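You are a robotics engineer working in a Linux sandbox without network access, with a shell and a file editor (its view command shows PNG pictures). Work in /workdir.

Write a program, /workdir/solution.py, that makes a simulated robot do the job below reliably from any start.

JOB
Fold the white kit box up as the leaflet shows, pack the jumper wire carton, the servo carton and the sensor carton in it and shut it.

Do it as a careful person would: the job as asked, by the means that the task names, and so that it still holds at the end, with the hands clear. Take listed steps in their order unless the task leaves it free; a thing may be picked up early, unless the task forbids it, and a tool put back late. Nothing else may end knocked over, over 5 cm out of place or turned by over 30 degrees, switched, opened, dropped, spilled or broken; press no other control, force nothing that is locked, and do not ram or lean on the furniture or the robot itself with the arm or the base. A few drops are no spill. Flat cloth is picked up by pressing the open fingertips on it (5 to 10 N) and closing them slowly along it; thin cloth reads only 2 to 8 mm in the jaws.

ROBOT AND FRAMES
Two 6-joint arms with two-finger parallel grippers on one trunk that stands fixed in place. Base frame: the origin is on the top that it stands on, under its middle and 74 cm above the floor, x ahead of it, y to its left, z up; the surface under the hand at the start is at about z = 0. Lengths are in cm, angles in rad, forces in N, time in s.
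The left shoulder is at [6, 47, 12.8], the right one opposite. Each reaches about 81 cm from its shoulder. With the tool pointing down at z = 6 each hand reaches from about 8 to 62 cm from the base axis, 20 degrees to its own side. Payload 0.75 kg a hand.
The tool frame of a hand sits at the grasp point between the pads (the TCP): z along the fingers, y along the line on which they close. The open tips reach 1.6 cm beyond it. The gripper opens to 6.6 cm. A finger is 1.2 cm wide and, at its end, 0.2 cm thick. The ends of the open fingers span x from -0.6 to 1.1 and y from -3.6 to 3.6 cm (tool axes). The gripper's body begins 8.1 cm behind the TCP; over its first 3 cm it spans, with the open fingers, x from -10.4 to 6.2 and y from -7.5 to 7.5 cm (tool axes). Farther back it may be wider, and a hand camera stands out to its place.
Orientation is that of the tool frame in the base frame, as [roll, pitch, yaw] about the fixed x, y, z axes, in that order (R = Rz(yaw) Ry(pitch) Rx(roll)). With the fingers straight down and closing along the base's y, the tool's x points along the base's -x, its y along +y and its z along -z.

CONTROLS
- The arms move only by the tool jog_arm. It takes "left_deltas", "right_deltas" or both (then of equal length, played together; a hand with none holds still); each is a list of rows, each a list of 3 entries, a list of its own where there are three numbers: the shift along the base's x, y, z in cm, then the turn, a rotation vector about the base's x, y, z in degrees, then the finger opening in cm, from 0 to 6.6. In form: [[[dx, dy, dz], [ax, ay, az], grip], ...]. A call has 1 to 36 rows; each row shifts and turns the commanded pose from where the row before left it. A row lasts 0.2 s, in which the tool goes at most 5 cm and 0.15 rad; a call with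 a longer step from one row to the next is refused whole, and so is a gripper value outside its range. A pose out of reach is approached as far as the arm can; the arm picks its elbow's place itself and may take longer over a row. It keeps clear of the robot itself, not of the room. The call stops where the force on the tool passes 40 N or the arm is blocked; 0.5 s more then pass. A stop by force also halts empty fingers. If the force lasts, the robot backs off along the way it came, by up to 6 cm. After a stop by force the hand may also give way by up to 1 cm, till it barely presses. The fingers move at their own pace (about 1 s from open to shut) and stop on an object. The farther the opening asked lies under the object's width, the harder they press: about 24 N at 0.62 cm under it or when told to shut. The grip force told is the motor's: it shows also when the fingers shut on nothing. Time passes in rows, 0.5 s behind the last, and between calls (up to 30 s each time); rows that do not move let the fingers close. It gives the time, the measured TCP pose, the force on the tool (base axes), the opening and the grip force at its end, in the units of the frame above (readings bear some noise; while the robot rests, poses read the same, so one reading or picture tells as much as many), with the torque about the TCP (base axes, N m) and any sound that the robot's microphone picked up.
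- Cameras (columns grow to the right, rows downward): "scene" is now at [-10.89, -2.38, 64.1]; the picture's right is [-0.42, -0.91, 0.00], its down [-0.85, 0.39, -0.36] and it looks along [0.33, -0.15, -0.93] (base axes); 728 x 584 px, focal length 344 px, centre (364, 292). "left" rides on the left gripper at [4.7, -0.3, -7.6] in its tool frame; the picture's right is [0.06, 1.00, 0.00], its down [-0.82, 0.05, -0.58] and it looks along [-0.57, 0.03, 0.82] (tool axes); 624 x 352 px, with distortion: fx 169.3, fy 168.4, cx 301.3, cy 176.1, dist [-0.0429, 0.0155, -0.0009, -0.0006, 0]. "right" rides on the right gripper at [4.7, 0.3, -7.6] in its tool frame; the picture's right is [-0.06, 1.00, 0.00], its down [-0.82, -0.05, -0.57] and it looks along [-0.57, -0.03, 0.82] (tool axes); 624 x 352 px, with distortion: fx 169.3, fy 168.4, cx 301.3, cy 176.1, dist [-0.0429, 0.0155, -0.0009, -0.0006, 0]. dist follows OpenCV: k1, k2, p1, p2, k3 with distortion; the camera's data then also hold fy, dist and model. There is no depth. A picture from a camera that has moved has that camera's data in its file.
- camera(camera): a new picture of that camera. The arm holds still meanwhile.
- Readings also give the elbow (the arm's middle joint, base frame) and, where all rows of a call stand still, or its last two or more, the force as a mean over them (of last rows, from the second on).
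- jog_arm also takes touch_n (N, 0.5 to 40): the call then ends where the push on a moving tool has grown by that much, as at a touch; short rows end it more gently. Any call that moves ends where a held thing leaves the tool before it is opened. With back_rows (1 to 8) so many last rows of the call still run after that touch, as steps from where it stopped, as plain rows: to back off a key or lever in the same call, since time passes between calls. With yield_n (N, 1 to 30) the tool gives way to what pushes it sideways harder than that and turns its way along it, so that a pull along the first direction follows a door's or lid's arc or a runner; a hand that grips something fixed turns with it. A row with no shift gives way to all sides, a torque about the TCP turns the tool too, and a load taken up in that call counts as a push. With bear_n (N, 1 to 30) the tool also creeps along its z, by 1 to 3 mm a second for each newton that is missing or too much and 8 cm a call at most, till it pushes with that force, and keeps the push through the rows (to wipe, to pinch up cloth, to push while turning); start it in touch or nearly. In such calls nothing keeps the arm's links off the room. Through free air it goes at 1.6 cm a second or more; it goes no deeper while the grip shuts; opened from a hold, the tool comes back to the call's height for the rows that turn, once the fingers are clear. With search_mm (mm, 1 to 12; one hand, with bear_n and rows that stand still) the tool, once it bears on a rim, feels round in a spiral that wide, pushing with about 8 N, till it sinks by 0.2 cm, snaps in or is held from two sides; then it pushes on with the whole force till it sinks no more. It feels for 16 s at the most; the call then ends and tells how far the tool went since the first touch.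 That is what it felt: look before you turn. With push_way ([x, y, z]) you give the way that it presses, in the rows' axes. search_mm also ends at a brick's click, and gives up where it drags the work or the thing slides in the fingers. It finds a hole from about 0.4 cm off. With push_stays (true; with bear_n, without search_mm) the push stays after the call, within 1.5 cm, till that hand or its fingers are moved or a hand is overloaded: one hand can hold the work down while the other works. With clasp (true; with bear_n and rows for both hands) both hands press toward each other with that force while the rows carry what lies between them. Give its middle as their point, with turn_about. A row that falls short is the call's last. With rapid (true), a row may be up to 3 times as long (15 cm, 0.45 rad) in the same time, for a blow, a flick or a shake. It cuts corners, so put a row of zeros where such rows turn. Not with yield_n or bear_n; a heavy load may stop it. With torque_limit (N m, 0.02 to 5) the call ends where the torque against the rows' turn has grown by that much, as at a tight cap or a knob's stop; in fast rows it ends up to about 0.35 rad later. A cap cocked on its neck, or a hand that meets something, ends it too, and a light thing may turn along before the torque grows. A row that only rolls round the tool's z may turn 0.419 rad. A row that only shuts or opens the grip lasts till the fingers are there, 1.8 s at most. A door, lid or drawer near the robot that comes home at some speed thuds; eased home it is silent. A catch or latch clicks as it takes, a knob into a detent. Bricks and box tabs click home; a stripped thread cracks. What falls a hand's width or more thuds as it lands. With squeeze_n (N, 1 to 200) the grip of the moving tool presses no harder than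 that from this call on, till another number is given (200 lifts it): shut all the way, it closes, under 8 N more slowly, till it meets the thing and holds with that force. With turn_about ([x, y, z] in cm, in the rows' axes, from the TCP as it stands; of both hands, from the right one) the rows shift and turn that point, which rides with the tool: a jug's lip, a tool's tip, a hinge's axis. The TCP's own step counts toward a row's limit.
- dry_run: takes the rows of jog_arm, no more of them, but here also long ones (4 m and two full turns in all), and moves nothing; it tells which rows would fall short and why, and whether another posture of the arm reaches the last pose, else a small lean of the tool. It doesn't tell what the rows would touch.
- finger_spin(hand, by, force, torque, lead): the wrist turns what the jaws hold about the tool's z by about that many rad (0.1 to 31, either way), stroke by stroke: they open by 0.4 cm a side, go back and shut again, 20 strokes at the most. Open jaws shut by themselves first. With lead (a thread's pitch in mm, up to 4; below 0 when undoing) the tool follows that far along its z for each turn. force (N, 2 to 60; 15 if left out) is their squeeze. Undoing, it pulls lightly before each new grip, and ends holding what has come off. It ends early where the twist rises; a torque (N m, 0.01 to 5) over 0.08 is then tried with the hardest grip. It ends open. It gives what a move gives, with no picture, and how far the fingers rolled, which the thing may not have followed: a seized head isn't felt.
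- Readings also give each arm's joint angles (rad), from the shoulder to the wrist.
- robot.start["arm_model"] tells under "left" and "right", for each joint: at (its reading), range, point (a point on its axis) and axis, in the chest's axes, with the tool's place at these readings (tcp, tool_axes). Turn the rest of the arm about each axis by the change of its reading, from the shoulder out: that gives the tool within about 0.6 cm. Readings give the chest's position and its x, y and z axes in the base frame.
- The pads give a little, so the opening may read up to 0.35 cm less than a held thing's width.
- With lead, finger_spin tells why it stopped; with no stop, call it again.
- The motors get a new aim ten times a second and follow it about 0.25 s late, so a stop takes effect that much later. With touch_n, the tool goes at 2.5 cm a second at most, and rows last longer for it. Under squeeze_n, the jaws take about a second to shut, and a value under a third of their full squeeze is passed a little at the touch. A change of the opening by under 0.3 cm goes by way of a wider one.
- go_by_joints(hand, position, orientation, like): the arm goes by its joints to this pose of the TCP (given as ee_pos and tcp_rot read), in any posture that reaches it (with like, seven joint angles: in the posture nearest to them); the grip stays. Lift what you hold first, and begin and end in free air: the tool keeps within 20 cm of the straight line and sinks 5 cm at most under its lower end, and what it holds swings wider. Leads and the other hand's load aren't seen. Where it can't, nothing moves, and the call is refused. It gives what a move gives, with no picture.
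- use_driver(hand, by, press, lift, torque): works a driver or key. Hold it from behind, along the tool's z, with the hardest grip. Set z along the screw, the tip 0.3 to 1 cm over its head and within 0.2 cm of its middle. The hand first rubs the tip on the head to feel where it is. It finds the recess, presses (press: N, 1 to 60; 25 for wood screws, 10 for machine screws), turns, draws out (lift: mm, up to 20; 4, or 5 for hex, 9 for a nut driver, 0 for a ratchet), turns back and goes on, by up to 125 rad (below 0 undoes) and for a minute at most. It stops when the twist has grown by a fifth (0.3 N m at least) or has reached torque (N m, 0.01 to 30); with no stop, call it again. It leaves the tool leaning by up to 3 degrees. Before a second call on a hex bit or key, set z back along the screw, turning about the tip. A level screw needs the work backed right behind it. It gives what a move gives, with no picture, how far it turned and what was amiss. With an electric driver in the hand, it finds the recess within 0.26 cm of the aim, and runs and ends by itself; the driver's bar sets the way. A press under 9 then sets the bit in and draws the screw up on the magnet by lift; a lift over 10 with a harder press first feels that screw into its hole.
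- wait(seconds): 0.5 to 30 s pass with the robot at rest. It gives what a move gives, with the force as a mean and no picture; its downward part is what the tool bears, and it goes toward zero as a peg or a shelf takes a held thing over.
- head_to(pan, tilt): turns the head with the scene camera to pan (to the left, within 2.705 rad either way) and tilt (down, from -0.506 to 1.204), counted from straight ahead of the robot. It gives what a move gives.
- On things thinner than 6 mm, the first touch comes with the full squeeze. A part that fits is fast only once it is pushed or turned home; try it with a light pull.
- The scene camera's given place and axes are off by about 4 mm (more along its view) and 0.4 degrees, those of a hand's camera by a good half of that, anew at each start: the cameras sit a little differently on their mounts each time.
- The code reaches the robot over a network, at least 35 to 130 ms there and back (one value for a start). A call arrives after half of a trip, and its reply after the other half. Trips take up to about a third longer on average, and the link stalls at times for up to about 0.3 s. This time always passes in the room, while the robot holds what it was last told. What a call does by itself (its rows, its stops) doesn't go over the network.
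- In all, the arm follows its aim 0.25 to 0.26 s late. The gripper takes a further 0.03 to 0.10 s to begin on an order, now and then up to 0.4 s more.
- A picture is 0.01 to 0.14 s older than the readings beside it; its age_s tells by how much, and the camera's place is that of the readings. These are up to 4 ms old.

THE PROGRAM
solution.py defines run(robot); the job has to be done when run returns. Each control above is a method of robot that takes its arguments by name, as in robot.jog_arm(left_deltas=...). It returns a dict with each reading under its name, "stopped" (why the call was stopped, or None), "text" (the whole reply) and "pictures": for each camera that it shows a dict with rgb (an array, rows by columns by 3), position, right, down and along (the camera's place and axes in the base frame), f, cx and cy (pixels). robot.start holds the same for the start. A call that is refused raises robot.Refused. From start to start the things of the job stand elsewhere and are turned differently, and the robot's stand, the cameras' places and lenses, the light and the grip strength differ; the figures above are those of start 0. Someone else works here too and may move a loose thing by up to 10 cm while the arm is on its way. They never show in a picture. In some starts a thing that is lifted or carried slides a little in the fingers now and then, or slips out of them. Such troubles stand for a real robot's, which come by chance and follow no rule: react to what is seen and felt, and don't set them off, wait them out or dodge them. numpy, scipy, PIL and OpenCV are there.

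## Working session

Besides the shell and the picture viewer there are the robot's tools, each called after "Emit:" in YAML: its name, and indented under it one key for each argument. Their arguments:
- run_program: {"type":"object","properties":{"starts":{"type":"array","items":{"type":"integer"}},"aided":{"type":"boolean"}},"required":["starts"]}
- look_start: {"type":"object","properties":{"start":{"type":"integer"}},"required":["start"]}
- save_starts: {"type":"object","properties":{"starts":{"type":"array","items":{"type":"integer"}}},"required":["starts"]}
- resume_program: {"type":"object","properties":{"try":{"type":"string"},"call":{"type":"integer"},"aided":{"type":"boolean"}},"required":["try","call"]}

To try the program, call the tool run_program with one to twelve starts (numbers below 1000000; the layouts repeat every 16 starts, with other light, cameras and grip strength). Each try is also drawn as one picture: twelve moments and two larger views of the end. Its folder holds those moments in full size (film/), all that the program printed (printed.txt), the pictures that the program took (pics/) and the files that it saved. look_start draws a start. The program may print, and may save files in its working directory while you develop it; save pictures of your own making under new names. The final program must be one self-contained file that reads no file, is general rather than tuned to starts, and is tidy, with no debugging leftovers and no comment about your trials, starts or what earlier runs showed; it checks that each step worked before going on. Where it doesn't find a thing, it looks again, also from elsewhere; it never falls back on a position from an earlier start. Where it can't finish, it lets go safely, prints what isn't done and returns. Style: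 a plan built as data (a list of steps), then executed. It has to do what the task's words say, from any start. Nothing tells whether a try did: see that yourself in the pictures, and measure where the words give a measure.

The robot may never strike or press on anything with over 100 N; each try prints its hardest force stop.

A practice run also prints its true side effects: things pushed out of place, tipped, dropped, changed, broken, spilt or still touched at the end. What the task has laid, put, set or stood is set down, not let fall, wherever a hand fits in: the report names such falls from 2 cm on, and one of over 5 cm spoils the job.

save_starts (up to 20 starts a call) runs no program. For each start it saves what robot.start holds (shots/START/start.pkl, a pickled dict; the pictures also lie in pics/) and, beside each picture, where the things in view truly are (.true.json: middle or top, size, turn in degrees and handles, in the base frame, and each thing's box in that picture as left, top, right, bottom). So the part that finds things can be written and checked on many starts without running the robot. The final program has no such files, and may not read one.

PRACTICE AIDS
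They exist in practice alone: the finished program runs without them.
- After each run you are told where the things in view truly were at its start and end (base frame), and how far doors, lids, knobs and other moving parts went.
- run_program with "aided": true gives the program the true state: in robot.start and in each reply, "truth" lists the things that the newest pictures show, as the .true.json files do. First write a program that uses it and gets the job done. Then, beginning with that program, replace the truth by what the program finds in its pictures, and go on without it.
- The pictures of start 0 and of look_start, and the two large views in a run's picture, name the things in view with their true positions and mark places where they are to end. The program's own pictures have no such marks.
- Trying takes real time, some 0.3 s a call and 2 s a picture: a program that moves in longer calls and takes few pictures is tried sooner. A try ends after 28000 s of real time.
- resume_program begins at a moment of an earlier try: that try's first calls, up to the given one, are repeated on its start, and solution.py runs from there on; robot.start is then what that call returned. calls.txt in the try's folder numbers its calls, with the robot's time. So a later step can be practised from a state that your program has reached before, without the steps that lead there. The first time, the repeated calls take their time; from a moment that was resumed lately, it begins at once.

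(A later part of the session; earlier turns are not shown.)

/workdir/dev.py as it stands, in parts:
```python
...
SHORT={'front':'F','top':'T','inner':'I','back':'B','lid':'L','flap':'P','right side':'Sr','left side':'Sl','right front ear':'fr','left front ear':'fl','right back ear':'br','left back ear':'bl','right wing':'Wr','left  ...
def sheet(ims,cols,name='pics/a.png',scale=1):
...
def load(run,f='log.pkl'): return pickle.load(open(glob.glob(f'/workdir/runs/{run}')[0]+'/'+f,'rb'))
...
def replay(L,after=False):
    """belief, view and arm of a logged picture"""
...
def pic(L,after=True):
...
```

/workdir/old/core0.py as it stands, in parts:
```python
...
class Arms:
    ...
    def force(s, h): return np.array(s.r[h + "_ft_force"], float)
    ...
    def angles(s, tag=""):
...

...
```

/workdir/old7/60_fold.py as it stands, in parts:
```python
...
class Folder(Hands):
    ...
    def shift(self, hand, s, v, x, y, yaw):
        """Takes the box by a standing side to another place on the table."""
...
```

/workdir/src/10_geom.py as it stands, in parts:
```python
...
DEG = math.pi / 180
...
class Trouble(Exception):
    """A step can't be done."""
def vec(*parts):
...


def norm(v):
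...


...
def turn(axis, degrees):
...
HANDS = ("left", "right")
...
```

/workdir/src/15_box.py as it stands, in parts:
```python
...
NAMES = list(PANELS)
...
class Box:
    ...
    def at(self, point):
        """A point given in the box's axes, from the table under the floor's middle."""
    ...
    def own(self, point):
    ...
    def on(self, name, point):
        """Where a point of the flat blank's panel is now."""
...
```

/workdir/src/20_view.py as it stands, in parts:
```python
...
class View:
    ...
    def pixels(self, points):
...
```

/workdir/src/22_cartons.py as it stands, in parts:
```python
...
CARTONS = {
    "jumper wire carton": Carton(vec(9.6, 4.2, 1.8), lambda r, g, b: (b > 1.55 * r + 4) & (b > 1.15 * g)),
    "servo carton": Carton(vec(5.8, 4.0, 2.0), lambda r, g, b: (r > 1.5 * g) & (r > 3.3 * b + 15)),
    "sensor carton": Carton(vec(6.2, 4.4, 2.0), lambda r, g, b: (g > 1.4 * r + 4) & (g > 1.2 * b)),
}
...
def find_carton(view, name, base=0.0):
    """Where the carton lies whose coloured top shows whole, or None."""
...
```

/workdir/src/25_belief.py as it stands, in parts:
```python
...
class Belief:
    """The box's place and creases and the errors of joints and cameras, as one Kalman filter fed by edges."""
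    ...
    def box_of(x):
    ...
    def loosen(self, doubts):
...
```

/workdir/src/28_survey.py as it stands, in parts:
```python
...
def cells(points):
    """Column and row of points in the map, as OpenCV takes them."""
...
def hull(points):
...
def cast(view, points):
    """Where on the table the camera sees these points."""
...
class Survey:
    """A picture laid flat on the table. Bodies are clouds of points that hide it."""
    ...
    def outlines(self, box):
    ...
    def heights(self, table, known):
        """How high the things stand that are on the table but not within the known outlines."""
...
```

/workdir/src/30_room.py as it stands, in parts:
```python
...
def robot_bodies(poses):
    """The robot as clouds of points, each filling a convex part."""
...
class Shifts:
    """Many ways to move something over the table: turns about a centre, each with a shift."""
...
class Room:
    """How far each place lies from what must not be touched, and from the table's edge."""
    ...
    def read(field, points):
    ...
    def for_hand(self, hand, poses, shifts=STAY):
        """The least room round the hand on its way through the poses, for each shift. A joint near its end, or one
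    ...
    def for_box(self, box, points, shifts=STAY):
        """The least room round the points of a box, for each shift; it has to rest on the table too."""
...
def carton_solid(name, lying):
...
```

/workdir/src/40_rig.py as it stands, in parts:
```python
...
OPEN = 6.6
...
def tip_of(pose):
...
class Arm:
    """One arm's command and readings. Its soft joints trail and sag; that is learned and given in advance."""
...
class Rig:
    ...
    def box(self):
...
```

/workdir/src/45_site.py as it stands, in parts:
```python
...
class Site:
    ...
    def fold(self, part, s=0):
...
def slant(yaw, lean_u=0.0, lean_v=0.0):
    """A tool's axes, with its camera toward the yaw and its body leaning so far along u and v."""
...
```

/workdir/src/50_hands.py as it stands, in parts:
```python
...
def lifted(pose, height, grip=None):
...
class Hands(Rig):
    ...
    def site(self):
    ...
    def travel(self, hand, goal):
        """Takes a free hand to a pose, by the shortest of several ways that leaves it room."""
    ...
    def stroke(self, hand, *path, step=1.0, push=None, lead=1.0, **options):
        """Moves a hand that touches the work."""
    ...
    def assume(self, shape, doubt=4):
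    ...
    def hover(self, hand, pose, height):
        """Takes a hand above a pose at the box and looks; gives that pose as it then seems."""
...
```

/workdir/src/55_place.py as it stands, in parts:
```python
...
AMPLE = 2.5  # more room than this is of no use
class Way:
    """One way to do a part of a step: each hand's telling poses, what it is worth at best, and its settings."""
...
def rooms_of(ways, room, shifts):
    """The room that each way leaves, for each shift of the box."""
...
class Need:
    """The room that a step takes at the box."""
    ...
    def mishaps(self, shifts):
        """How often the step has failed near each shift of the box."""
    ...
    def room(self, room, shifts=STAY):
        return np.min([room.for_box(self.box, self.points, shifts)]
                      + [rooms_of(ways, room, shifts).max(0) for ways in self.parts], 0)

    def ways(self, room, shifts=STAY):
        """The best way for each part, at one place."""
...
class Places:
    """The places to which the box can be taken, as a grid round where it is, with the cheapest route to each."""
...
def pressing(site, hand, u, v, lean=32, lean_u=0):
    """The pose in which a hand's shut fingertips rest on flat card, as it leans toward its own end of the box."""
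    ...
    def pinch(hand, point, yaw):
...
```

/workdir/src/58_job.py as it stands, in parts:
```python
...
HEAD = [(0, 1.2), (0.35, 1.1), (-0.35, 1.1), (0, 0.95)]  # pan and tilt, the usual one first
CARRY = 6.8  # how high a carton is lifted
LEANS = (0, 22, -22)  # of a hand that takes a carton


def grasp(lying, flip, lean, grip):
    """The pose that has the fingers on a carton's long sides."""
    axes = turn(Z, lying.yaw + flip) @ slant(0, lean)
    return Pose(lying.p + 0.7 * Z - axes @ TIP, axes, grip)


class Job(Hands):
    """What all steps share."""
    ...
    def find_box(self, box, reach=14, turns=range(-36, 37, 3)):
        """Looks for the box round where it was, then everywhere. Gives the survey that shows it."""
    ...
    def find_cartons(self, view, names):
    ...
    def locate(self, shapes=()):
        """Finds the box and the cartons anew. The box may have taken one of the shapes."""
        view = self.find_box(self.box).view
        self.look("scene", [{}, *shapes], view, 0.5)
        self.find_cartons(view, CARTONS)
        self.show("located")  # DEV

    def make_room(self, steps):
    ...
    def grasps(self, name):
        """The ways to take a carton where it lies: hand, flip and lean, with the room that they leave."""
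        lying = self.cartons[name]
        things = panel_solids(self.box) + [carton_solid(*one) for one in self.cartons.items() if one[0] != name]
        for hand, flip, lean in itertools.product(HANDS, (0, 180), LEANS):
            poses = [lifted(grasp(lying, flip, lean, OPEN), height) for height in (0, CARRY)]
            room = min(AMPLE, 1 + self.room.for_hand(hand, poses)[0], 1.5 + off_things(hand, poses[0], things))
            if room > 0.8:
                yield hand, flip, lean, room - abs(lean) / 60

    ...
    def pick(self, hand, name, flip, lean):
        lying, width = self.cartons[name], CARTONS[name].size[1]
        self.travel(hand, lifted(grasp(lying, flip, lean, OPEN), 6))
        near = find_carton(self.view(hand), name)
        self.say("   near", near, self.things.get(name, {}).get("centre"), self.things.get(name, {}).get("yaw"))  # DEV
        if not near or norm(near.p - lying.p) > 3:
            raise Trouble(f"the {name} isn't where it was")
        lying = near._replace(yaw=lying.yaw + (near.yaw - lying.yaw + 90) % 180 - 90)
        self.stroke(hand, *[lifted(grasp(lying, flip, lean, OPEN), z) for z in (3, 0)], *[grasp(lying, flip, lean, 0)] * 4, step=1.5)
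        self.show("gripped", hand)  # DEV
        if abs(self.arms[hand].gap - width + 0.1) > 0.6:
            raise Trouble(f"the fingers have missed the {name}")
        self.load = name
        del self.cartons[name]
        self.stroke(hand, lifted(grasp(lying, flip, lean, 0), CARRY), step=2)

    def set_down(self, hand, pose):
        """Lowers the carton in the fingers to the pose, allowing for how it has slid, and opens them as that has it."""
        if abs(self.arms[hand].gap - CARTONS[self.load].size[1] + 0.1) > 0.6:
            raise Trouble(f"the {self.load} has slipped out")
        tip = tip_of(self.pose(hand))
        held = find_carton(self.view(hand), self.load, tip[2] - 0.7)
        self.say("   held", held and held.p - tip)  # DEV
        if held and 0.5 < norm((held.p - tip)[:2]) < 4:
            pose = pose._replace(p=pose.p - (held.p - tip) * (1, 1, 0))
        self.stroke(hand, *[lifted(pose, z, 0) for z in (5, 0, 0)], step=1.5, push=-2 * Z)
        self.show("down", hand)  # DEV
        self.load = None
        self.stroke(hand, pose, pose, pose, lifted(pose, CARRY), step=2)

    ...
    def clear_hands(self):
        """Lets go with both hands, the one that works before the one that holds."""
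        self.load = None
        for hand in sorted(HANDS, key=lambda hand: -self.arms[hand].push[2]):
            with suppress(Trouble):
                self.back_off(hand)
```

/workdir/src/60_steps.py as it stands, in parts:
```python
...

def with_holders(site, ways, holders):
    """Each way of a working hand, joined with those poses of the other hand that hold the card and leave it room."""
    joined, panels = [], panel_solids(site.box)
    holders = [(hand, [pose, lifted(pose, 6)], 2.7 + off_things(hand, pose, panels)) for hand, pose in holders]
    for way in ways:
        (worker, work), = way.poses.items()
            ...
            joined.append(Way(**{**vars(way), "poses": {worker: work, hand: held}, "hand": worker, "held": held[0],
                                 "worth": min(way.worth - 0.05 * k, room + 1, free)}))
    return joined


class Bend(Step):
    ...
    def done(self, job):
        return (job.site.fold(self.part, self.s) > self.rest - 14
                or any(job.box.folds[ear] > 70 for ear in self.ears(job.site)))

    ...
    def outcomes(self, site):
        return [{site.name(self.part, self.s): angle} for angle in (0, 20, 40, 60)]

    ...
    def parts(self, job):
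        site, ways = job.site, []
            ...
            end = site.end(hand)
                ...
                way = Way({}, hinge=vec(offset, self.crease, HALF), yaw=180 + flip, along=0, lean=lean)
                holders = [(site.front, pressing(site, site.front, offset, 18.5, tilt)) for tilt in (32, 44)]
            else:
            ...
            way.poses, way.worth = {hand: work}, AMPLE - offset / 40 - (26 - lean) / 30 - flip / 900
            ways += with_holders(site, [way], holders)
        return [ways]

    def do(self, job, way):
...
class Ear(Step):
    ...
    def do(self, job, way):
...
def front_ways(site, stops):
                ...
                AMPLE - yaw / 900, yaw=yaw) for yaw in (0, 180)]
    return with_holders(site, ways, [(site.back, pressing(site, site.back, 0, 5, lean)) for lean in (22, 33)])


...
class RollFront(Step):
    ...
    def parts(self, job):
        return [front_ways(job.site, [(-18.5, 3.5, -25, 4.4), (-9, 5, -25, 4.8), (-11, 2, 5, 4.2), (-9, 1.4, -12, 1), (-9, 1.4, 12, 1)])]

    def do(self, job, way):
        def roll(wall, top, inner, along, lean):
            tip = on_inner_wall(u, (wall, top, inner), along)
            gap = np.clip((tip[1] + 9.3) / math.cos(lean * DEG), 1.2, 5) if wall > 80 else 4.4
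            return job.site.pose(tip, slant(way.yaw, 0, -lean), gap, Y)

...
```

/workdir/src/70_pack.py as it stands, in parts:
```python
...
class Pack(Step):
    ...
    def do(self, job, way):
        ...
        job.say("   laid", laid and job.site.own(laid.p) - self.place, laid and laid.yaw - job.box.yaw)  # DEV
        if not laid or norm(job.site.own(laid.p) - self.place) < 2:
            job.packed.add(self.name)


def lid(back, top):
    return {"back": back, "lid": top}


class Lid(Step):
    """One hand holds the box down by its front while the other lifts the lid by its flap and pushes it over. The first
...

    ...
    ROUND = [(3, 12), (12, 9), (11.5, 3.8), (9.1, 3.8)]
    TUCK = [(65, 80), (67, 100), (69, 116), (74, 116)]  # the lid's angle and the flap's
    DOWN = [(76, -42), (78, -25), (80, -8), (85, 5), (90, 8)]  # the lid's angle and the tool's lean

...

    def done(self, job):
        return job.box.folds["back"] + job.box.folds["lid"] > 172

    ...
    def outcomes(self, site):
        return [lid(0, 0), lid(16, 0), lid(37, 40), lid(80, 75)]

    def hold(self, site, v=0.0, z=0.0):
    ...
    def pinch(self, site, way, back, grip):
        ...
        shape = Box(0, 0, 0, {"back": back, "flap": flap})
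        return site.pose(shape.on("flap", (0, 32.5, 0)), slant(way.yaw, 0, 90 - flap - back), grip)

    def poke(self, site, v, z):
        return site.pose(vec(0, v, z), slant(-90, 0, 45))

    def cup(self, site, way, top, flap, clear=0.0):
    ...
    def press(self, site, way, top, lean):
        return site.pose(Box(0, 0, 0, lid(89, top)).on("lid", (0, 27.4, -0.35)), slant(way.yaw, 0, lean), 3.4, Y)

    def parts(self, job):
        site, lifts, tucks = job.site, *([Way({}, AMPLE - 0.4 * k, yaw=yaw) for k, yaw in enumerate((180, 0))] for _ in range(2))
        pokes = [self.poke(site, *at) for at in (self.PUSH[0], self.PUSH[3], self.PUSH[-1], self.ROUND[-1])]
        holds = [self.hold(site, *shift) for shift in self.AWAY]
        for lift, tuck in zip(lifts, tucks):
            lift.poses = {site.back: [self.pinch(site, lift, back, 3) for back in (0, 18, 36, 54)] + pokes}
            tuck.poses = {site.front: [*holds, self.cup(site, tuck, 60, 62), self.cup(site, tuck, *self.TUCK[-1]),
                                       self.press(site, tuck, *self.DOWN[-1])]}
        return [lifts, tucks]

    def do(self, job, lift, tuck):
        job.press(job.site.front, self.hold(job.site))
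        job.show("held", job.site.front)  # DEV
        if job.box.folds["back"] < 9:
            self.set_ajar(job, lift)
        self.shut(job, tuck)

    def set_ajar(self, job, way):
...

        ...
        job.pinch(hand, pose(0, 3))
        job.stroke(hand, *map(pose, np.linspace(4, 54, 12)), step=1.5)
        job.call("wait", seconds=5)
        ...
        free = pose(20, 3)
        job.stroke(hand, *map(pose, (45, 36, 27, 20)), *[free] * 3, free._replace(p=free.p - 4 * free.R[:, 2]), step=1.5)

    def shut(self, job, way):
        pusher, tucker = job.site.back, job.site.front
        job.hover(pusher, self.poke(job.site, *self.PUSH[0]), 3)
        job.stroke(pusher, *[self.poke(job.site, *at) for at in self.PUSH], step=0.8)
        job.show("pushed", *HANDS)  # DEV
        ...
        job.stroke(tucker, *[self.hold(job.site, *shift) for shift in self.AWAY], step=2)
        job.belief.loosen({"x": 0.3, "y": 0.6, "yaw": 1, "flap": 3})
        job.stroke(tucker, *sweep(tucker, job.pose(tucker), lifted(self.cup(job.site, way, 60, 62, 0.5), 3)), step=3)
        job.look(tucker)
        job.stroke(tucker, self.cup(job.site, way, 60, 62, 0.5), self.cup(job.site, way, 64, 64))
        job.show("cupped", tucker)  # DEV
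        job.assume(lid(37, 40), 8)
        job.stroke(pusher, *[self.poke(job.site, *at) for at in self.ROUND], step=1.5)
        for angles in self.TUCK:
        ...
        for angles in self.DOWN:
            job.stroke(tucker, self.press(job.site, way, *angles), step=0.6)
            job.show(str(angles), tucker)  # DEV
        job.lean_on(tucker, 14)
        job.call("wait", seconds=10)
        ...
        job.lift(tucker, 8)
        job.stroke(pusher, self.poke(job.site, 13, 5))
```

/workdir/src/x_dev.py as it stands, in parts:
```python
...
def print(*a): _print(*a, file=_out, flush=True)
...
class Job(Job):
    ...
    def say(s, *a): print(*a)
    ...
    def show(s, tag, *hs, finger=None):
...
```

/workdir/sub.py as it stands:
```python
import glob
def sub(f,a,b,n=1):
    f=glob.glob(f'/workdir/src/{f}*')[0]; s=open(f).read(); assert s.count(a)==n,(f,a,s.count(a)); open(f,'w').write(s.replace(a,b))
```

```bash
cd /workdir
sed -n 1,60p src/25_belief.py; sed -n 113,183p src/30_room.py; cat f9.py; grep -n 'plan\|Trouble' runs/072*start25/out.txt | tail -22 | cut -c1-120
```

```text
# ---------------------------------------------------------------- what is believed

def finger_rim(gap):
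    """Points on the fingers' edges as the hand's camera sees them, the way along each edge and a point inside."""
    tip_a, tip_b = vec(-0.14, -0.01, 1.61), vec(0.89, 0, 1.65)
    edges = [(tip_a, tip_b), (tip_a, tip_a + (-1.09, 0.31, -3)), (tip_b, tip_b + (0.53, 1.56, -3))]
    rows = [np.array([a + u * (b - a), a + (u + 0.02) * (b - a), (0.4, 0.3, 1.0)]) + gap / 2 * Y
            for a, b in edges for u in np.linspace(0.2, 0.8, 7)]
    return np.concatenate([rows, np.array(rows) * (1, -1, 1)]).transpose(1, 0, 2)


class Belief:
    """The box's place and creases and the errors of joints and cameras, as one Kalman filter fed by edges."""

    KEYS = ["x", "y", "yaw"] + FOLDS
    BOX = slice(0, 17)
    JOINTS = {"left": slice(17, 23), "right": slice(23, 29)}
    MOUNT = {"left": slice(29, 35), "right": slice(35, 41), "scene": slice(41, 47)}
    SHAKE = [0.06] * 3 + [0.25] * 3  # how far a hand's camera may be off in a single picture

    def __init__(self, start):
        mount = [0.17, 0.17, 0.28, 0.25, 0.25, 0.25]
        self.x = np.zeros(47)
        self.P = np.diag(np.r_[[0.01] * 17, [1.5] * 12, mount * 2, 0.4, 0.4, 0.6, 0.4, 0.4, 0.4] ** 2)
        self.mounts = {}
        for hand in HANDS:
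            p, R = read_pose(start, hand)
            picture = start["pictures"][hand]
            self.mounts[hand] = (R.T @ (picture["position"] - p), R.T @ camera_axes(picture))

    @property
    def box(self):
        return self.box_of(self.x)

    @staticmethod
    def box_of(x):
        return Box(*x[:3], dict(zip(FOLDS, x[3:17])))

    def errors(self, hand):
        return self.x[self.JOINTS[hand]] * DEG

    def doubt(self, key):
        i = self.KEYS.index(key)
        return math.sqrt(self.P[i, i])

    def expect(self, key, value, doubt):
        """Forgets what was known of a crease or of the box's place, and starts from this value."""
        i = self.KEYS.index(key)
        self.P[i, :] = self.P[:, i] = 0
        self.x[i], self.P[i, i] = value, doubt ** 2

    def loosen(self, doubts):
        for key, doubt in doubts.items():
            i = self.KEYS.index(key)
            self.P[i, i] += doubt ** 2

    def touch(self, arm, point, height):
        """Takes in that a point of the tool, in its own axes, rests at this height."""
        links = chain(arm.hand, arm.q + self.errors(arm.hand))
class Shifts:
    """Many ways to move something over the table: turns about a centre, each with a shift."""

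    def __init__(self, centre, moves):
        self.moves = np.reshape(moves, (-1, 3))
        self.R = Rotation.from_rotvec(self.moves[:, 2:] * DEG * Z).as_matrix()
        self.t = centre + self.moves * (1, 1, 0) - self.R @ centre

    def of(self, points, which=slice(None)):
        return points @ self.R[which].transpose(0, 2, 1) + self.t[which, None]

    def undone(self, points):
        return (points - self.t[:, None]) @ self.R


STAY = Shifts(np.zeros(3), np.zeros(3))


class Room:
    """How far each place lies from what must not be touched, and from the table's edge."""

    def __init__(self, table, heights):
        self.table, self.floor = depth(table), -depth(heights > 0)
        space = GROUND[::2, ::2, None] + np.outer(np.arange(48), Z)
        self.space = ndimage.distance_transform_edt(space[..., 2] >= heights[::2, ::2, None]) - 0.5
        for middle, radius in TRUNK:
            self.space = np.minimum(self.space, np.linalg.norm(space - middle, axis=3) - radius)
        for hand in HANDS:
            across = np.linalg.norm((space - shoulder(hand))[..., :2], axis=3)
            for radius, height in SHOULDER:
                self.space = np.minimum(self.space, np.maximum(across - radius, space[..., 2] - height))

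    @staticmethod
    def read(field, points):
        where = (points - CORNER)[..., :field.ndim] / (CELL if field.ndim == 2 else 1)
        return ndimage.map_coordinates(field, np.moveaxis(where, -1, 0), order=1, mode="nearest")

    def for_hand(self, hand, poses, shifts=STAY):
        """The least room round the hand on its way through the poses, for each shift. A joint near its end, or one
        that has to go the long way round, counts as want of room."""
        least = np.full(len(shifts.t), 99.0)
        arms = [posture(hand, shifts.R @ pose.p + shifts.t, shifts.R @ pose.R) for pose in poses]
        for (q, _, _), (before, _, _) in zip(arms, arms[:1] + arms):
            least = np.min([least, 1 + 20 * spare(q), 4 * q[:, 2] - 1.7, 20 * (math.pi - np.abs(q - before).max(1))], 0)
        for pose, (_, elbow, wrist) in zip(poses, arms):
            alive, points = least > 0, gripper(pose).points
            rooms = [least[alive], self.read(self.space, shifts.of(points, alive)).min(1, initial=99),
                     self.read(self.space, np.linspace(wrist[alive], elbow[alive], 8)).min(0) - ARM]
            if points[:, 2].min() < 0.5:
                rooms.append(self.read(self.table, shifts.of(points[points[:, 2] < 0.5], alive)).min(1))
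            least[alive] = np.min(rooms, 0)
        return least

    def for_box(self, box, points, shifts=STAY):
        """The least room round the points of a box, for each shift; it has to rest on the table too."""
        low = points[:, 2] < 1
        rests = [(box.corners("floor"), 2.5), (box.at([(0, 22, 0)]), -1)]
        return np.min([self.read(self.floor, shifts.of(points[low])).min(1),
                       self.read(self.space, shifts.of(points[~low])).min(1, initial=99),
                       *(self.read(self.table, shifts.of(at)).min(1) + grace for at, grace in rests)], 0)

    def evidence(self, view):
        """For each pixel that has the bare table behind it, 1 if it shows card and -1 if it shows the table."""
        ground = view.ground(np.stack(np.meshgrid(*map(np.arange, view.size)), -1))
        bare = (self.read(self.table, ground) > 0.7) & (self.read(self.floor, ground) > 1)
        return view.card_or_wood(view.smooth) * (bare & (np.linalg.norm(ground - view.p, axis=2) < 3 * view.p[2] + 5))


def carton_solid(name, lying):
    size = CARTONS[name].size
    return solid(lying.p, turn(Z, lying.yaw), [[-size / 2 * (1, 1, 0), size / 2 * (1, 1, 2)]])
import sys; k=int(sys.argv[1]); sys.argv=['x','-v']
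exec(open('fake.py').read().split('if __name__')[0])
_mr=Job.make_room
def mr(s,steps):
    r=_mr(s,steps); print('@',r[0],s.box.place); return r
Job.make_room=mr
_print("\n".join(l for l in sim(k).split("\n") if l[:1] in "@-T" or 'aside' in l)[:1500])
if undone(A):
  step=undone(A)[0][0]; need=Need(step,A); P=Places(A.site,A.room,A.cartons,lambda w:0); _print(step,A.box.place,np.isfinite(P.cost).sum(),len(P.cost))
  r=np.concatenate([need.room(A.room,Shifts(A.box.centre,m)) for m in np.array_split(P.shifts.moves,20)])
  for i in list(np.argsort(-r)[:1])+list(np.argsort(-r+99*np.isinf(P.cost))[:2]):
    sh=Shifts(A.box.centre,P.shifts.moves[i]); _print(A.box.place+P.shifts.moves[i],r[i].round(1),P.cost[i].round(),A.room.for_box(A.box,need.points,sh),[(h,A.room.for_hand(h,p,sh)) for h,p in need.ways(A.room,sh)[0].poses.items()])
  im=np.dstack([80+60*(A.room.table>0)+100*(A.room.floor<0)]*3).astype(np.uint8); im[::2,::2][A.room.space[:,:,1]<0]=(0,0,255)
  im=cv2.resize(im,None,fx=3,fy=3,interpolation=0)
  for n in NAMES: cv2.polylines(im,[cells(A.box.corners(n))*3],True,(0,255,0))
  for m in P.shifts.moves[np.isfinite(P.cost)]: cv2.circle(im,tuple(map(int,cells(A.box.centre+m*(1,1,0))*3)),3,(255,0,0),-1)
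  for m in P.shifts.moves[r>1]: cv2.circle(im,tuple(map(int,cells(A.box.centre+m*(1,1,0))*3)),1,(0,255,255),-1)
  cv2.imwrite(f'pics/f{k}.png',im[::-1,::-1][200:540])
245:plan the sensor carton room 2.5 move [0. 0. 0.] legs []
256:plan the near wing room 2.4 move [  4. -10.  14.] legs [6]
263:plan the near wing room 2.4 move [0. 0. 0.] legs []
297:Trouble with the near wing: its edge can't be caught.
303:plan the far wing room 1.4 move [0. 0. 0.] legs []
319:plan the near wing room 1.9 move [0. 0. 0.] legs []
343:plan the flap room 1.6 move [  4.   2. -14.] legs [5]
350:plan the flap room 1.6 move [0. 0. 0.] legs []
365:plan the lid room -0.3 move [ -8.  14. -14.] legs [8]
366:Trouble with the lid: there is no room for the lid.
372:plan the lid room -0.4 move [ -8.  14. -14.] legs [8]
373:Trouble with the lid: there is no room for the lid.
379:plan the lid room -0.4 move [ -8.  14. -14.] legs [8]
380:Trouble with the lid: there is no room for the lid.
386:plan the lid room -0.4 move [ -8.  14. -14.] legs [8]
387:Trouble with the lid: there is no room for the lid.
393:plan the lid room -0.4 move [ -8.  14. -14.] legs [8]
394:Trouble with the lid: there is no room for the lid.
400:plan the lid room -0.4 move [ -8.  14. -14.] legs [8]
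401:Trouble with the lid: there is no room for the lid.
407:    raise Trouble(f"there is no room for {need.step}")
408:<run_path>.Trouble: there is no room for the lid
```

```bash
cd /workdir; mkdir -p bak/c3 && cp src/* bak/c3/; cat > ed1.py <<'E'
from sub import sub
# holders
sub('60','''def with_holders(site, ways, holders):
    """Each way of a working hand, joined with those poses of the other hand that hold the card and leave it room."""''',
'''def with_holders(site, ways, holders, worse=0.05):
    """Each way of a working hand, joined with those poses of the other hand that hold the card and leave it room.
    Each pose is worth so much less than the one before."""''')
sub('60','min(way.worth - 0.05 * k, room + 1, free)','min(way.worth - worse * k, 2 * room, free)')
sub('60','''holders = [(site.front, pressing(site, site.front, offset, 18.5, tilt)) for tilt in (32, 44)]''',
'''holders = [(site.front, pressing(site, site.front, offset, v, tilt)) for v in (25.5, 23.5, 21) for tilt in (32, 44)]''')
sub('60','ways += with_holders(site, [way], holders)','ways += with_holders(site, [way], holders, 0.05 if self.s else 0.15)')
sub('60','''        return (job.site.fold(self.part, self.s) > self.rest - 14
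''','''        return (job.site.fold(self.part, self.s) > self.rest - 14 or job.box.lid_angle > 25
''')
sub('60','for angle in (0, 20, 40, 60)]','for angle in (0, 20, 40, 60) if angle < self.rest - 14]')
# roll
sub('60','''            gap = np.clip((tip[1] + 9.3) / math.cos(lean * DEG), 1.2, 5) if wall > 80 else 4.4
''','''            gap = np.clip((tip[1] + 9.3) / math.cos(lean * DEG), 1.2, 5) if top > 90 else 5.8 if wall > 65 else 4.4
''')
sub('60','''(-9, 5, -25, 4.8), (-11, 2, 5, 4.2), (-9, 1.4, -12, 1), (-9, 1.4, 12, 1)])]''',
 '''(-9.7, 3.4, -25, 5.8), (-9.3, 3, -6, 2.8), (-9, 2.8, 0, 4.2),
                                      (-9, 1.6, 5, 4.2), (-9, 1.4, -12, 1), (-9, 1.4, 12, 1)])]''')
sub('60','for lean in (22, 33)])','for lean in (22, 28, 34)])')
# lid
sub('70','TUCK = [(65, 80), (67, 100), (69, 116), (74, 116)]','TUCK = [(65, 80), (67, 100), (69, 116), (74, 116), (77, 113), (79.5, 110)]')
sub('70','DOWN = [(76, -42), (78, -25), (80, -8), (85, 5), (90, 8)]','DOWN = [(80, -32), (81, -22), (83, -8), (86, 5), (90, 8)]')
sub('70','slant(way.yaw, 0, lean), 3.4, Y)','slant(way.yaw, 0, lean), 4, Y)')
sub('70','return job.box.folds["back"] + job.box.folds["lid"] > 172','return job.box.lid_angle > 172')
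sub('70','lid(16, 0), lid(37, 40), lid(80, 75)]','lid(16, 0), AJAR, lid(80, 75)]')
sub('70','''def lid(back, top):
    return {"back": back, "lid": top}


''','')
sub('70','self.cup(site, tuck, 60, 62), self.cup(site, tuck, *self.TUCK[-1]),','self.cup(site, tuck, 60, 62), *[self.cup(site, tuck, *at) for at in self.TUCK[2::3]],')
sub('70','''        job.belief.loosen({"x": 0.3, "y": 0.6, "yaw": 1, "flap": 3})
''','''        job.belief.slide(-1.3 * job.site.R[:, 1])
        job.belief.loosen({"x": 0.4, "y": 0.7, "yaw": 1, "flap": 3 + 6 * bool(job.mishaps[str(self)])})
''')
sub('70','''        job.stroke(tucker, self.cup(job.site, way, 60, 62, 0.5), self.cup(job.site, way, 64, 64))
''','''        flap = np.clip(job.site.fold("flap"), 45, 63)
        job.stroke(tucker, self.cup(job.site, way, 60, flap - 1, 0.5), self.cup(job.site, way, 64, flap + 1))
''')
sub('70','job.assume(lid(37, 40), 8)','job.assume(AJAR, 8)')
sub('70','''            job.stroke(tucker, self.press(job.site, way, *angles), step=0.6)
            job.show(str(angles), tucker)  # DEV
''','''            pose = self.press(job.site, way, *angles)
            job.stroke(tucker, pose, step=0.6)
            job.show(f"{angles} over {(job.pose(tucker).p - pose.p)[2]:.2f}", tucker, finger=Y)  # DEV
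            if angles[0] < 85 and job.arms[tucker].force[2] > 14 and (job.pose(tucker).p - pose.p)[2] > 0.8:
                raise Trouble("its flap has caught on the front wall")
''')
sub('70','''        if not laid or norm(job.site.own(laid.p) - self.place) < 2:
            job.packed.add(self.name)
''','''        if laid and norm(job.site.own(laid.p) - self.place) > 1.8:
            job.cartons[self.name] = laid._replace(p=laid.p * (1, 1, 0))
            raise Trouble("it doesn't lie where it should")
        job.packed.add(self.name)
''')
sub('25','''    def touch(self''','''    def slide(self, shift):
        self.x[:2] += shift[:2]

    def touch(self''')
# cartons
sub('58','CARRY = 6.8','CARRY = 8.3')
sub('58','''LEANS = (0, 22, -22)  # of a hand that takes a carton
''','''LEANS = (0, 22, -22)  # of a hand that takes a carton
Load = namedtuple("Load", "name hand origin")


def lid(back, top):
    return {"back": back, "lid": top}


AJAR = lid(42, 47)  # how a lid stands that has been shut and has sprung open
''')
sub('58','''        view = self.find_box(self.box).view
''','''        view = self.find_box(self.box).view
        if self.box.lid_angle > 150 and shows_cartons(view, self.box):
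            self.assume(AJAR, 10)
            view = self.find_box(self.box).view
''')
sub('58','''        if abs(self.arms[hand].gap - width + 0.1) > 0.6:
            raise Trouble(f"the fingers have missed the {name}")
        self.load = name
''','''        if not self.has_carton(hand, name):
            raise Trouble(f"the fingers have missed the {name}")
        self.load = Load(name, hand, grasp(lying, flip, lean, OPEN))
''')
sub('58','lying, width = self.cartons[name], CARTONS[name].size[1]','lying = self.cartons[name]')
sub('58','''    def set_down(self, hand, pose):
        """Lowers the carton in the fingers to the pose, allowing for how it has slid, and opens them as that has it."""
        if abs(self.arms[hand].gap - CARTONS[self.load].size[1] + 0.1) > 0.6:
            raise Trouble(f"the {self.load} has slipped out")
        tip = tip_of(self.pose(hand))
        held = find_carton(self.view(hand), self.load, tip[2] - 0.7)
        self.say("   held", held and held.p - tip)  # DEV
        if held and 0.5 < norm((held.p - tip)[:2]) < 4:
            pose = pose._replace(p=pose.p - (held.p - tip) * (1, 1, 0))
''','''    def has_carton(self, hand, name):
        return abs(self.arms[hand].gap - CARTONS[name].size[1] + 0.1) < 0.6

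    def set_down(self, hand, pose):
        """Lowers the carton in the fingers to the pose, and opens them as that has it."""
        if not self.has_carton(hand, self.load.name):
            raise Trouble(f"the {self.load.name} has slipped out")
''')
sub('58','''        """Lets go with both hands, the one that works before the one that holds."""
        self.load = None
''','''        """Puts back what is carried, and lets go with both hands, the one that works before the one that holds."""
        if self.load and self.has_carton(self.load.hand, self.load.name):
            with suppress(Trouble):
                self.travel(self.load.hand, lifted(self.load.origin, CARRY, 0))
                self.set_down(self.load.hand, self.load.origin)
        self.load = None
''')
open('src/22_cartons.py','a').write('''

def shows_cartons(view, box):
    """Whether the colour of any carton shows inside the box's walls."""
    inside = np.zeros(view.smooth.shape[:2], np.uint8)
    corners = box.at([(u, v, 2) for u in (-7, 7) for v in (-7, 7.5)])
    cv2.fillConvexPoly(inside, cv2.convexHull(view.pixels(corners).astype(np.int32)), 1)
    return sum(carton.coloured(*view.smooth[inside > 0].T).sum() for carton in CARTONS.values()) > 60
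''')
E
python3 ed1.py; grep -n 'class Box' -A32 src/15_box.py
```

```text
69:class Box:
70-    """The box at a place on the table, with its creases at given angles."""
71-
72-    def __init__(self, x, y, yaw, folds=None):
73-        self.place, self.centre, self.yaw, self.R = vec(x, y, yaw), vec(x, y, 0), yaw, turn(Z, yaw)
74-        self.folds = {**dict.fromkeys(FOLDS, 0.0), **(folds or {})}
75-        self.frames = {"floor": (self.R, vec(x, y, HALF))}
76-        for name in FOLDS:
77-            panel = PANELS[name]
78-            R, t = self.frames[panel.parent]
79-            bent = turn(panel.axis, self.folds[name])
80-            self.frames[name] = (R @ bent, t + R @ (panel.at - bent @ panel.at))
81-
82-    def folded(self, folds):
83-        return Box(*self.place, {**self.folds, **folds})
84-
85-    def at(self, point):
86-        """A point given in the box's axes, from the table under the floor's middle."""
87-        return self.centre + np.asarray(point, float) @ self.R.T
88-
89-    def own(self, point):
90-        return (point - self.centre) @ self.R
91-
92-    def on(self, name, point):
93-        """Where a point of the flat blank's panel is now."""
94-        R, t = self.frames[name]
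95-        return np.asarray(point, float) @ R.T + t
96-
97-    def corners(self, name, z=0.0):
98-        return self.on(name, [(x, y, z) for x, y in PANELS[name].outline])
99-
100-    def twists(self):
101-        """The twists of its x, y and yaw, then of its creases."""
```

```bash
cd /workdir; cat > ed2.py <<'E'
from sub import sub
sub('15','''        self.frames = {"floor"''','''        self.lid_angle = self.folds["back"] + self.folds["lid"]  # from flat on the table, 180 when shut
        self.frames = {"floor"''')
sub('70','laid._replace(p=laid.p * (1, 1, 0))','laid')
E
python3 ed2.py; ./mk; cat > t11.py <<'E'
from dev import *
run=sys.argv[1]
log=load(run)
L=log[0]; B,v,_=replay(L); 
L1=[L for L in log if 'x1' in L][0]; box0=Belief.box_of(L1['x1'])
J=Job.__new__(Job); J.arms={h:Arm(h,L['r']) for h in HANDS}; J.belief=B; J.cartons={}; J.packed=set(); J.mishaps=defaultdict(list)
survey=Survey(v,robot_bodies({h:J.pose(h) for h in HANDS}))
B.x[:3]=box0.place
J.find_cartons(v,CARTONS)
known = survey.outlines(J.box) + [hull(cast(survey.view, carton_solid(*one).points)) for one in J.cartons.items()]
table=survey.table(); J.room=Room(table,survey.heights(table,known)); J.cartons={}
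B.x=log[-1]['x'].copy(); A=J; step=Lid()
need=Need(step,A); P=Places(A.site,A.room,A.cartons,lambda w:0); print(step,A.box.place,{SHORT[k]:round(x) for k,x in A.box.folds.items()},np.isfinite(P.cost).sum(),len(P.cost))
r=np.concatenate([need.room(A.room,Shifts(A.box.centre,m)) for m in np.array_split(P.shifts.moves,20)])
for i in list(np.argsort(-r)[:2])+list(np.argsort(-r+99*np.isinf(P.cost))[:3]):
    sh=Shifts(A.box.centre,P.shifts.moves[i]); print(A.box.place+P.shifts.moves[i],r[i].round(1),P.cost[i].round(),A.room.for_box(A.box,need.points,sh),[(h,np.array([A.room.for_hand(h,[q],sh)[0] for q in p]).round(1)) for w in need.ways(A.room,sh) for h,p in w.poses.items()])
im=np.dstack([80+60*(A.room.table>0)+100*(A.room.floor<0)]*3).astype(np.uint8); im[::2,::2][A.room.space[:,:,1]<0]=(0,0,255)
im=cv2.resize(im,None,fx=3,fy=3,interpolation=0)
for n in NAMES: cv2.polylines(im,[cells(A.box.corners(n))*3],True,(0,255,0))
for m in P.shifts.moves[np.isfinite(P.cost)]: cv2.circle(im,tuple(map(int,cells(A.box.centre+m*(1,1,0))*3)),3,(255,0,0),-1)
for m in P.shifts.moves[r>1]: cv2.circle(im,tuple(map(int,cells(A.box.centre+m*(1,1,0))*3)),1,(0,255,255),-1)
sheet([im[::-1,::-1,::-1][200:640],pic([L for L in log if L['cam']=='scene'][-1])[:440]],2,scale=0.75)
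E
python3 t11.py '072*start25'
```

```text
the lid [ 24.46 -25.66  19.79] {'F': 90, 'T': 84, 'I': 95, 'B': 0, 'L': 0, 'P': 67, 'Sr': 89, 'fr': 90, 'br': 90, 'Wr': 100, 'Sl': 90, 'fl': 90, 'bl': 90, 'Wl': 101} 332 6916
[22.46 -7.66 33.79] 0.3 444.0 [0.27] [('left', array([4.9, 6.9, 5. , 1.6, 3.1, 6.5, 5.3, 3.8])), ('right', array([4.6, 0.5, 5. , 4.9, 6.1, 6.4, 5.3]))]
[20.46 -9.66 26.79] 0.1 342.0 [0.13] [('left', array([5.1, 6.9, 4.9, 0.6, 1.3, 6.5, 5.1, 3.2])), ('right', array([7.3, 6.3, 6.5, 5.5, 6.9, 7.2, 5.8]))]
[22.46 -7.66 33.79] 0.3 444.0 [0.27] [('left', array([4.9, 6.9, 5. , 1.6, 3.1, 6.5, 5.3, 3.8])), ('right', array([4.6, 0.5, 5. , 4.9, 6.1, 6.4, 5.3]))]
[20.46 -9.66 26.79] 0.1 342.0 [0.13] [('left', array([5.1, 6.9, 4.9, 0.6, 1.3, 6.5, 5.1, 3.2])), ('right', array([7.3, 6.3, 6.5, 5.5, 6.9, 7.2, 5.8]))]
[22.46 -9.66 26.79] 0.0 347.0 [0.04] [('left', array([5. , 6.9, 4.9, 0.2, 0.4, 5.7, 5.1, 3. ])), ('right', array([6.6, 4.8, 6.2, 5.3, 6.6, 7. , 5.6]))]
```

View /workdir/pics/a.png

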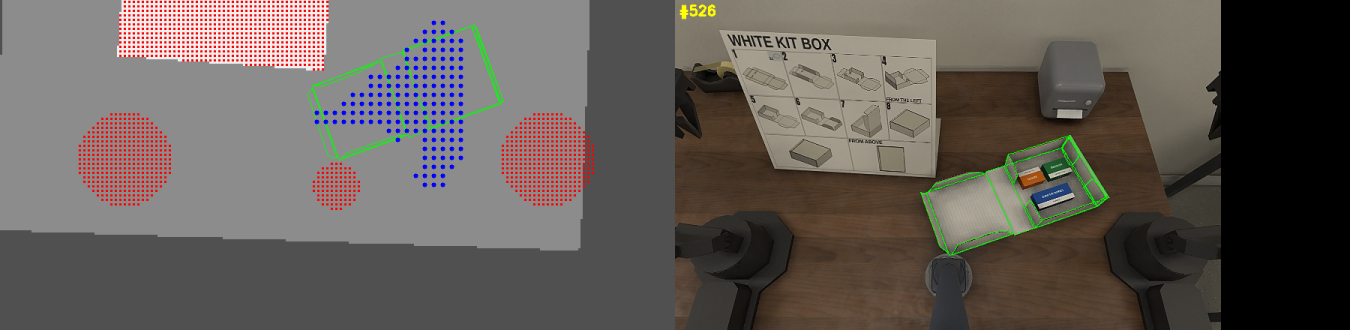

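```bash
cd /workdir; cat > t12.py <<'E'
exec(open('t11.py').read().split("need=Need")[0])
need=Need(step,A)
for pl in ((19,-8,0),(21,-8,0),(19,-16,0),(21,-16,0),(21,-22,7),(21,-8,14),(19,0,0),(21,-12,-7)):
    sh=Shifts(A.box.centre,np.array(pl)-A.box.place); print(pl,A.room.for_box(A.box,need.points,sh))
    for ways in need.parts:
        print('    ',*[(h[0],w.yaw,np.array([A.room.for_hand(h,[q],sh)[0] for q in p]).round(1),A.room.for_hand(h,p,sh).round(1)) for w in ways for h,p in w.poses.items()])
E
python3 t12.py '072*start25' | sed 's/array//g; s/  */ /g'
```

```text
(19, -8, 0) [-2.28]
 ('l', 180, ([2.5, 5.4, 5.2, 1.7, 0.5, 6. , 4.5, 2.7]), ([0.5])) ('l', 0, ([4.4, 7.1, 5.2, 1.7, 0.5, 6. , 4.5, 2.7]), ([0.5]))
 ('r', 180, ([4.7, 1.5, 5.1, 5.6, 7.6, 5.7, 5.8]), ([1.5])) ('r', 0, ([4.7, 1.5, 5.1, 5.6, 7.5, 2.5, 5.9]), ([-49.1]))
(21, -8, 0) [-3.45]
 ('l', 180, ([0.7, 3.6, 5.1, 1.5, 1.6, 4.2, 2.9, 1. ]), ([0.7])) ('l', 0, ([4. , 7. , 5.1, 1.6, 1.6, 4.2, 2.9, 1. ]), ([1.]))
 ('r', 180, ([5.2, 3.3, 5.5, 5.5, 7.6, 6.9, 5.7]), ([3.3])) ('r', 0, ([5.2, 3.3, 5.5, 5.5, 6. , 2.9, 5.7]), ([-50.3]))
(19, -16, 0) [-1.95]
 ('l', 180, ([ 1.9, 4.9, 3.8, -6.4, 2.9, 5.4, 4. , 2.4]), ([-6.4])) ('l', 0, ([ 5.4, 6.1, 3.8, -6.4, 2.9, 5.4, 4. , 2.4]), ([-6.4]))
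 ('r', 180, ([ 0.8, -0.1, 2.6, 6.6, 5.1, 2.9, 7. ]), ([-0.1])) ('r', 0, ([ 0.8, -0.1, 2.6, 6.7, 3.3, 2.5, 7. ]), ([-51.9]))
(21, -16, 0) [-3.45]
 ('l', 180, ([ 0.6, 3.1, 3.7, -6.2, 1.1, 3.6, 3.8, 1.1]), ([-6.2])) ('l', 0, ([ 3.7, 6. , 3.7, -6.2, 1.1, 3.6, 3.8, 1.1]), ([-6.2]))
 ('r', 180, ([2.7, 0.5, 3.7, 6.5, 5.8, 4.3, 6.8]), ([0.5])) ('r', 0, ([2.7, 0.5, 3.7, 6.5, 1.6, 3.5, 6.9]), ([-52.6]))
(21, -22, 7) [-0.7]
 ('l', 180, ([ 3.8, 5.2, 2.4, -6. , 4.1, 4.5, 2.4, 3.4]), ([-6.])) ('l', 0, ([ 7. , 5.2, 2.4, -6. , 4.1, 4.5, 2.4, 3.4]), ([-6.]))
 ('r', 180, ([0.8, 0.2, 4. , 7.1, 4.8, 3.8, 7.5]), ([0.2])) ('r', 0, ([0.8, 0.2, 4. , 7.1, 1.7, 0.1, 6.5]), ([-44.]))
(21, -8, 14) [-1.49]
 ('l', 180, ([ 4.2, 7.2, 5.3, 1.1, -4.6, 2.1, 0.2, -0.4]), ([-0.4])) ('l', 0, ([ 4.1, 7.3, 5.3, 1.1, -4.6, 2.1, 0.2, -0.4]), ([-0.4]))
 ('r', 180, ([7.5, 7.3, 7.2, 5.3, 7.2, 7.6, 5.6]), ([5.3])) ('r', 0, ([ 7.5, 7.3, 7.2, 5.4, -0.8, 5.4, 5.7]), ([-54.6]))
(19, 0, 0) [-2.31]
 ('l', 180, ([ 0.8, 4.4, 6.3, 4.4, -3.5, 4.3, 4.9, 3.1]), ([-3.5])) ('l', 0, ([-0.7, 4.3, 6.3, 4.4, -3.5, 4.3, 4.9, 3.1]), ([-0.7]))
 ('r', 180, ([5.9, 6. , 7.5, 4.3, 6.8, 5.5, 4.5]), ([4.3])) ('r', 0, ([ 5.9, 6. , 7.5, 4.3, 6.8, -0.9, 4.5]), ([-48.]))
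(21, -12, -7) [-6.55]
 ('l', 180, ([-0.5, 0.1, 2.7, -1. , -0.5, 1.3, 4.3, -0.5]), ([-1.])) ('l', 0, ([ 0.2, 3.3, 4.3, -0.8, -0.5, 1.3, 4.3, -0.5]), ([-0.8]))
 ('r', 180, ([ 1.8, -0.9, 2.6, 6.1, 7.2, 4.3, 6.3]), ([-0.9])) ('r', 0, ([ 1.8, -0.9, 2.6, 6.1, 6.9, 1.9, 6.3]), ([-48.3]))
```

```bash
cd /workdir; cat > ed3.py <<'E'
from sub import sub
sub('55','''        return np.min([room.for_box(self.box, self.points, shifts)]
                      + [rooms_of(ways, room, shifts).max(0) for ways in self.parts], 0)
''','''        """The least room that is left at each shift. The card needs less of it than the hands."""
        card = room.for_box(self.box, self.points, shifts)
        return np.min([np.maximum(card, 0.7 + 0.5 * card)] + [rooms_of(ways, room, shifts).max(0) for ways in self.parts], 0)
''')
sub('70','''        site, lifts, tucks = job.site, *([Way({}, AMPLE - 0.4 * k, yaw=yaw) for k, yaw in enumerate((180, 0))] for _ in range(2))
        pokes = [self.poke(site, *at) for at in (self.PUSH[0], self.PUSH[3], self.PUSH[-1], self.ROUND[-1])]
        holds = [self.hold(site, *shift) for shift in self.AWAY]
        for lift, tuck in zip(lifts, tucks):
            lift.poses = {site.back: [self.pinch(site, lift, back, 3) for back in (0, 18, 36, 54)] + pokes}
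            tuck.poses''','''        site, tilts = job.site, (0, -20, 20)
        lifts = [Way({}, AMPLE - (180 - yaw) / 450 - abs(tilt) / 60 - (54 - top) / 30, yaw=yaw, tilt=tilt, top=top)
                 for yaw in (180, 0) for tilt in tilts for top in (54, 46)]
        pushes = [Way({}, AMPLE - abs(tilt) / 25, tilt=tilt) for tilt in tilts]
        tucks = [Way({}, AMPLE - (180 - yaw) / 450, yaw=yaw) for yaw in (180, 0)]
        holds = [self.hold(site, *shift) for shift in self.AWAY]
        for lift in lifts:
            lift.poses = {site.back: [self.pinch(site, lift, back, 3) for back in np.linspace(0, lift.top, 4)]}
        for push in pushes:
            push.poses = {site.back: [self.poke(site, push, *at) for at in (*self.PUSH[:4:3], self.PUSH[-1], self.ROUND[-1])]}
        for tuck in tucks:
            tuck.poses''')
sub('70','return [lifts, tucks]','return [lifts] * (site.fold("back") < 9) + [pushes, tucks]')
sub('70','''    def do(self, job, lift, tuck):
''','''    def do(self, job, *ways):
''')
sub('70','''        if job.box.folds["back"] < 9:
            self.set_ajar(job, lift)
        self.shut(job, tuck)
''','''        for lift in ways[:-2]:
            self.set_ajar(job, lift)
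        self.shut(job, *ways[-2:])
''')
sub('70','''        return site.pose(shape.on("flap", (0, 32.5, 0)), slant(way.yaw, 0, 90 - flap - back), grip)
''','''        return site.pose(shape.on("flap", (0, 32.5, 0)), turn(X, flap + back - 90) @ slant(way.yaw, way.tilt), grip)
''')
sub('70','''    def poke(self, site, v, z):
        return site.pose(vec(0, v, z), slant(-90, 0, 45))
''','''    def poke(self, site, way, v, z):
        return site.pose(vec(0, v, z), turn(X, -45) @ slant(-90, way.tilt))
''')
sub('70','np.linspace(4, 54, 12)','np.linspace(4, way.top, 12)')
sub('70','(45, 36, 27, 20)','np.linspace(way.top - 9, 20, 4)')
sub('70','''    def shut(self, job, way):
''','''    def shut(self, job, push, way):
        def pokes(places):
            return [self.poke(job.site, push, *at) for at in places]

''')
sub('70','job.hover(pusher, self.poke(job.site, *self.PUSH[0]), 3)','job.hover(pusher, pokes(self.PUSH)[0], 3)')
sub('70','*[self.poke(job.site, *at) for at in self.PUSH], step','*pokes(self.PUSH), step')
sub('70','*[self.poke(job.site, *at) for at in self.ROUND], step','*pokes(self.ROUND), step')
sub('70','job.stroke(pusher, self.poke(job.site, 13, 5))','job.stroke(pusher, *pokes([(13, 5)]))')
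E
python3 ed3.py; ./mk; python3 - <<'E'
from dev import *
print(np.abs(turn(X,63+20-90)@slant(180,0)-slant(180,0,90-63-20)).max(), np.abs(turn(X,-45)@slant(-90,0)-slant(-90,0,45)).max())
E
python3 t11.py '072*start25' | sed 's/array//g; s/  */ /g'
```

```text
1.3877787807814457e-17 3.586907429118599e-17Traceback (most recent call last):
  File "/workdir/t11.py", line 13, in <module>
    need=Need(step,A); P=Places(A.site,A.room,A.cartons,lambda w:0); print(step,A.box.place,{SHORT[k]:round(x) for k,x in A.box.folds.items()},np.isfinite(P.cost).sum(),len(P.cost))
  File "<string>", line 1319, in __init__
  File "<string>", line 2084, in parts
TypeError: can't multiply sequence by non-int of type 'numpy.bool'
```

```bash
cd /workdir; python3 - <<'E'
from sub import sub
sub('70','return [lifts] * (site.fold("back") < 9) + [pushes, tucks]','return [lifts, pushes, tucks] if site.fold("back") < 9 else [pushes, tucks]')
E
./mk; python3 t11.py '072*start25' | sed 's/array//g; s/  */ /g'; cat fake.py | tail -32
```

```text
the lid [ 24.46 -25.66 19.79] {'F': 90, 'T': 84, 'I': 95, 'B': 0, 'L': 0, 'P': 67, 'Sr': 89, 'fr': 90, 'br': 90, 'Wr': 100, 'Sl': 90, 'fl': 90, 'bl': 90, 'Wl': 101} 332 6916
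[ 22.46 -17.66 19.79] 1.2 113.0 [1.41] [('left', ([4.9, 6.3, 4.5, 1.8])), ('left', ([3.5, 3.9, 3.5, 2.1])), ('right', ([7.6, 6.4, 6.9, 6.4, 7.6, 5.3, 6.8]))]
[ 20.46 -17.66 12.79] 1.2 130.0 [1.24] [('left', ([7. , 6.2, 4.3, 1.5])), ('left', ([4.5, 4.1, 3.3, 3.4])), ('right', ([4.2, 2.7, 5.7, 6.6, 7.5, 4.8, 7. ]))]
[ 22.46 -17.66 19.79] 1.2 113.0 [1.41] [('left', ([4.9, 6.3, 4.5, 1.8])), ('left', ([3.5, 3.9, 3.5, 2.1])), ('right', ([7.6, 6.4, 6.9, 6.4, 7.6, 5.3, 6.8]))]
[ 20.46 -17.66 12.79] 1.2 130.0 [1.24] [('left', ([7. , 6.2, 4.3, 1.5])), ('left', ([4.5, 4.1, 3.3, 3.4])), ('right', ([4.2, 2.7, 5.7, 6.6, 7.5, 4.8, 7. ]))]
[ 20.46 -13.66 19.79] 1.1 177.0 [0.88] [('left', ([7. , 6.8, 5. , 2.7])), ('left', ([1.2, 3.8, 4.4, 1.4])), ('right', ([7.6, 7. , 7.1, 6.1, 7.5, 7.2, 6.4]))]
    def lean_on(s, *a): pass
    def locate(s, shapes=()):
        for h in HANDS: s.park(h)
    def carry_box(s, *a): s.moved += 1; super().carry_box(*a)
    def put_aside(s, *a): s.asides += 1; super().put_aside(*a)
    def show(s, *a, **k):
        if a[0] == "shut": s.clicks += 1
    def say(s, *a):
        if V: print(*a)
    def rooms(s, tag, h, poses):
        o = other(h); print("   room", tag, h, "hands %.1f room %.1f spare %.2f low %.1f things %.1f" % (min(between_hands({h: p, o: s.pose(o)}) for p in poses), s.room.for_hand(h, poses)[0], min(spare(joints(h, p.p, p.R)) for p in poses), min(gripper(p).points[:, 2].min() for p in poses), min(off_things(h, p, panel_solids(s.box)) for p in poses)), "tip", s.site.own(tip_of(poses[-1])), [f.name + str(f.lineno) for f in traceback.extract_stack()[-5:-1]])
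    def pick(s, hand, name, *a): s.width = CARTONS[name].size[1]; super().pick(hand, name, *a); 
    def set_down(s, *a): super().set_down(*a); s.width = 0
    width = 0
    def move(s, paths, step=3.0, push=None, lead=1.0, free=True, **o):
        for h, p in paths.items():
            path = trace(s.pose(h), list(p), step); s.rows += len(path) + 3
            if min(spare(joints(h, q.p, q.R)) for q in path) < -0.03: raise Trouble("reach " + str([f.name + str(f.lineno) for f in traceback.extract_stack()[-5:-1]]))
            a = s.arms[h]; a.q = joints(h, path[-1].p, path[-1].R); a.aim = path[-1]; a.gap = max(s.width, path[-1].grip)
            a.push = np.zeros(3) if not push else np.reshape(push[h], (-1, 3))[-1]
Belief.touch = lambda *a: None
TRIES = 2
class Bot:
    class Refused(Exception): pass
def sim(k):
    OUT.clear(); r = Bot(); r.start = pickle.load(open(f'/workdir/shots/{k}/start.pkl', 'rb')); r.layout = ROOMS[k]; t0 = time.time()
    try: run(r)
    except Exception: print(traceback.format_exc()[-700:])
    return f"-- {k}: {A.moved} moves {A.asides} asides {A.rows / 5:.0f}s cpu {time.time() - t0:.0f}s " + "\n".join(o[:230] for o in OUT)
if __name__ == "__main__":
    import multiprocessing as mp
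    for o in mp.Pool(2).imap(sim, [int(a) for a in sys.argv[1:] if a != '-v'] or range(16)): _print(o, flush=True)
```

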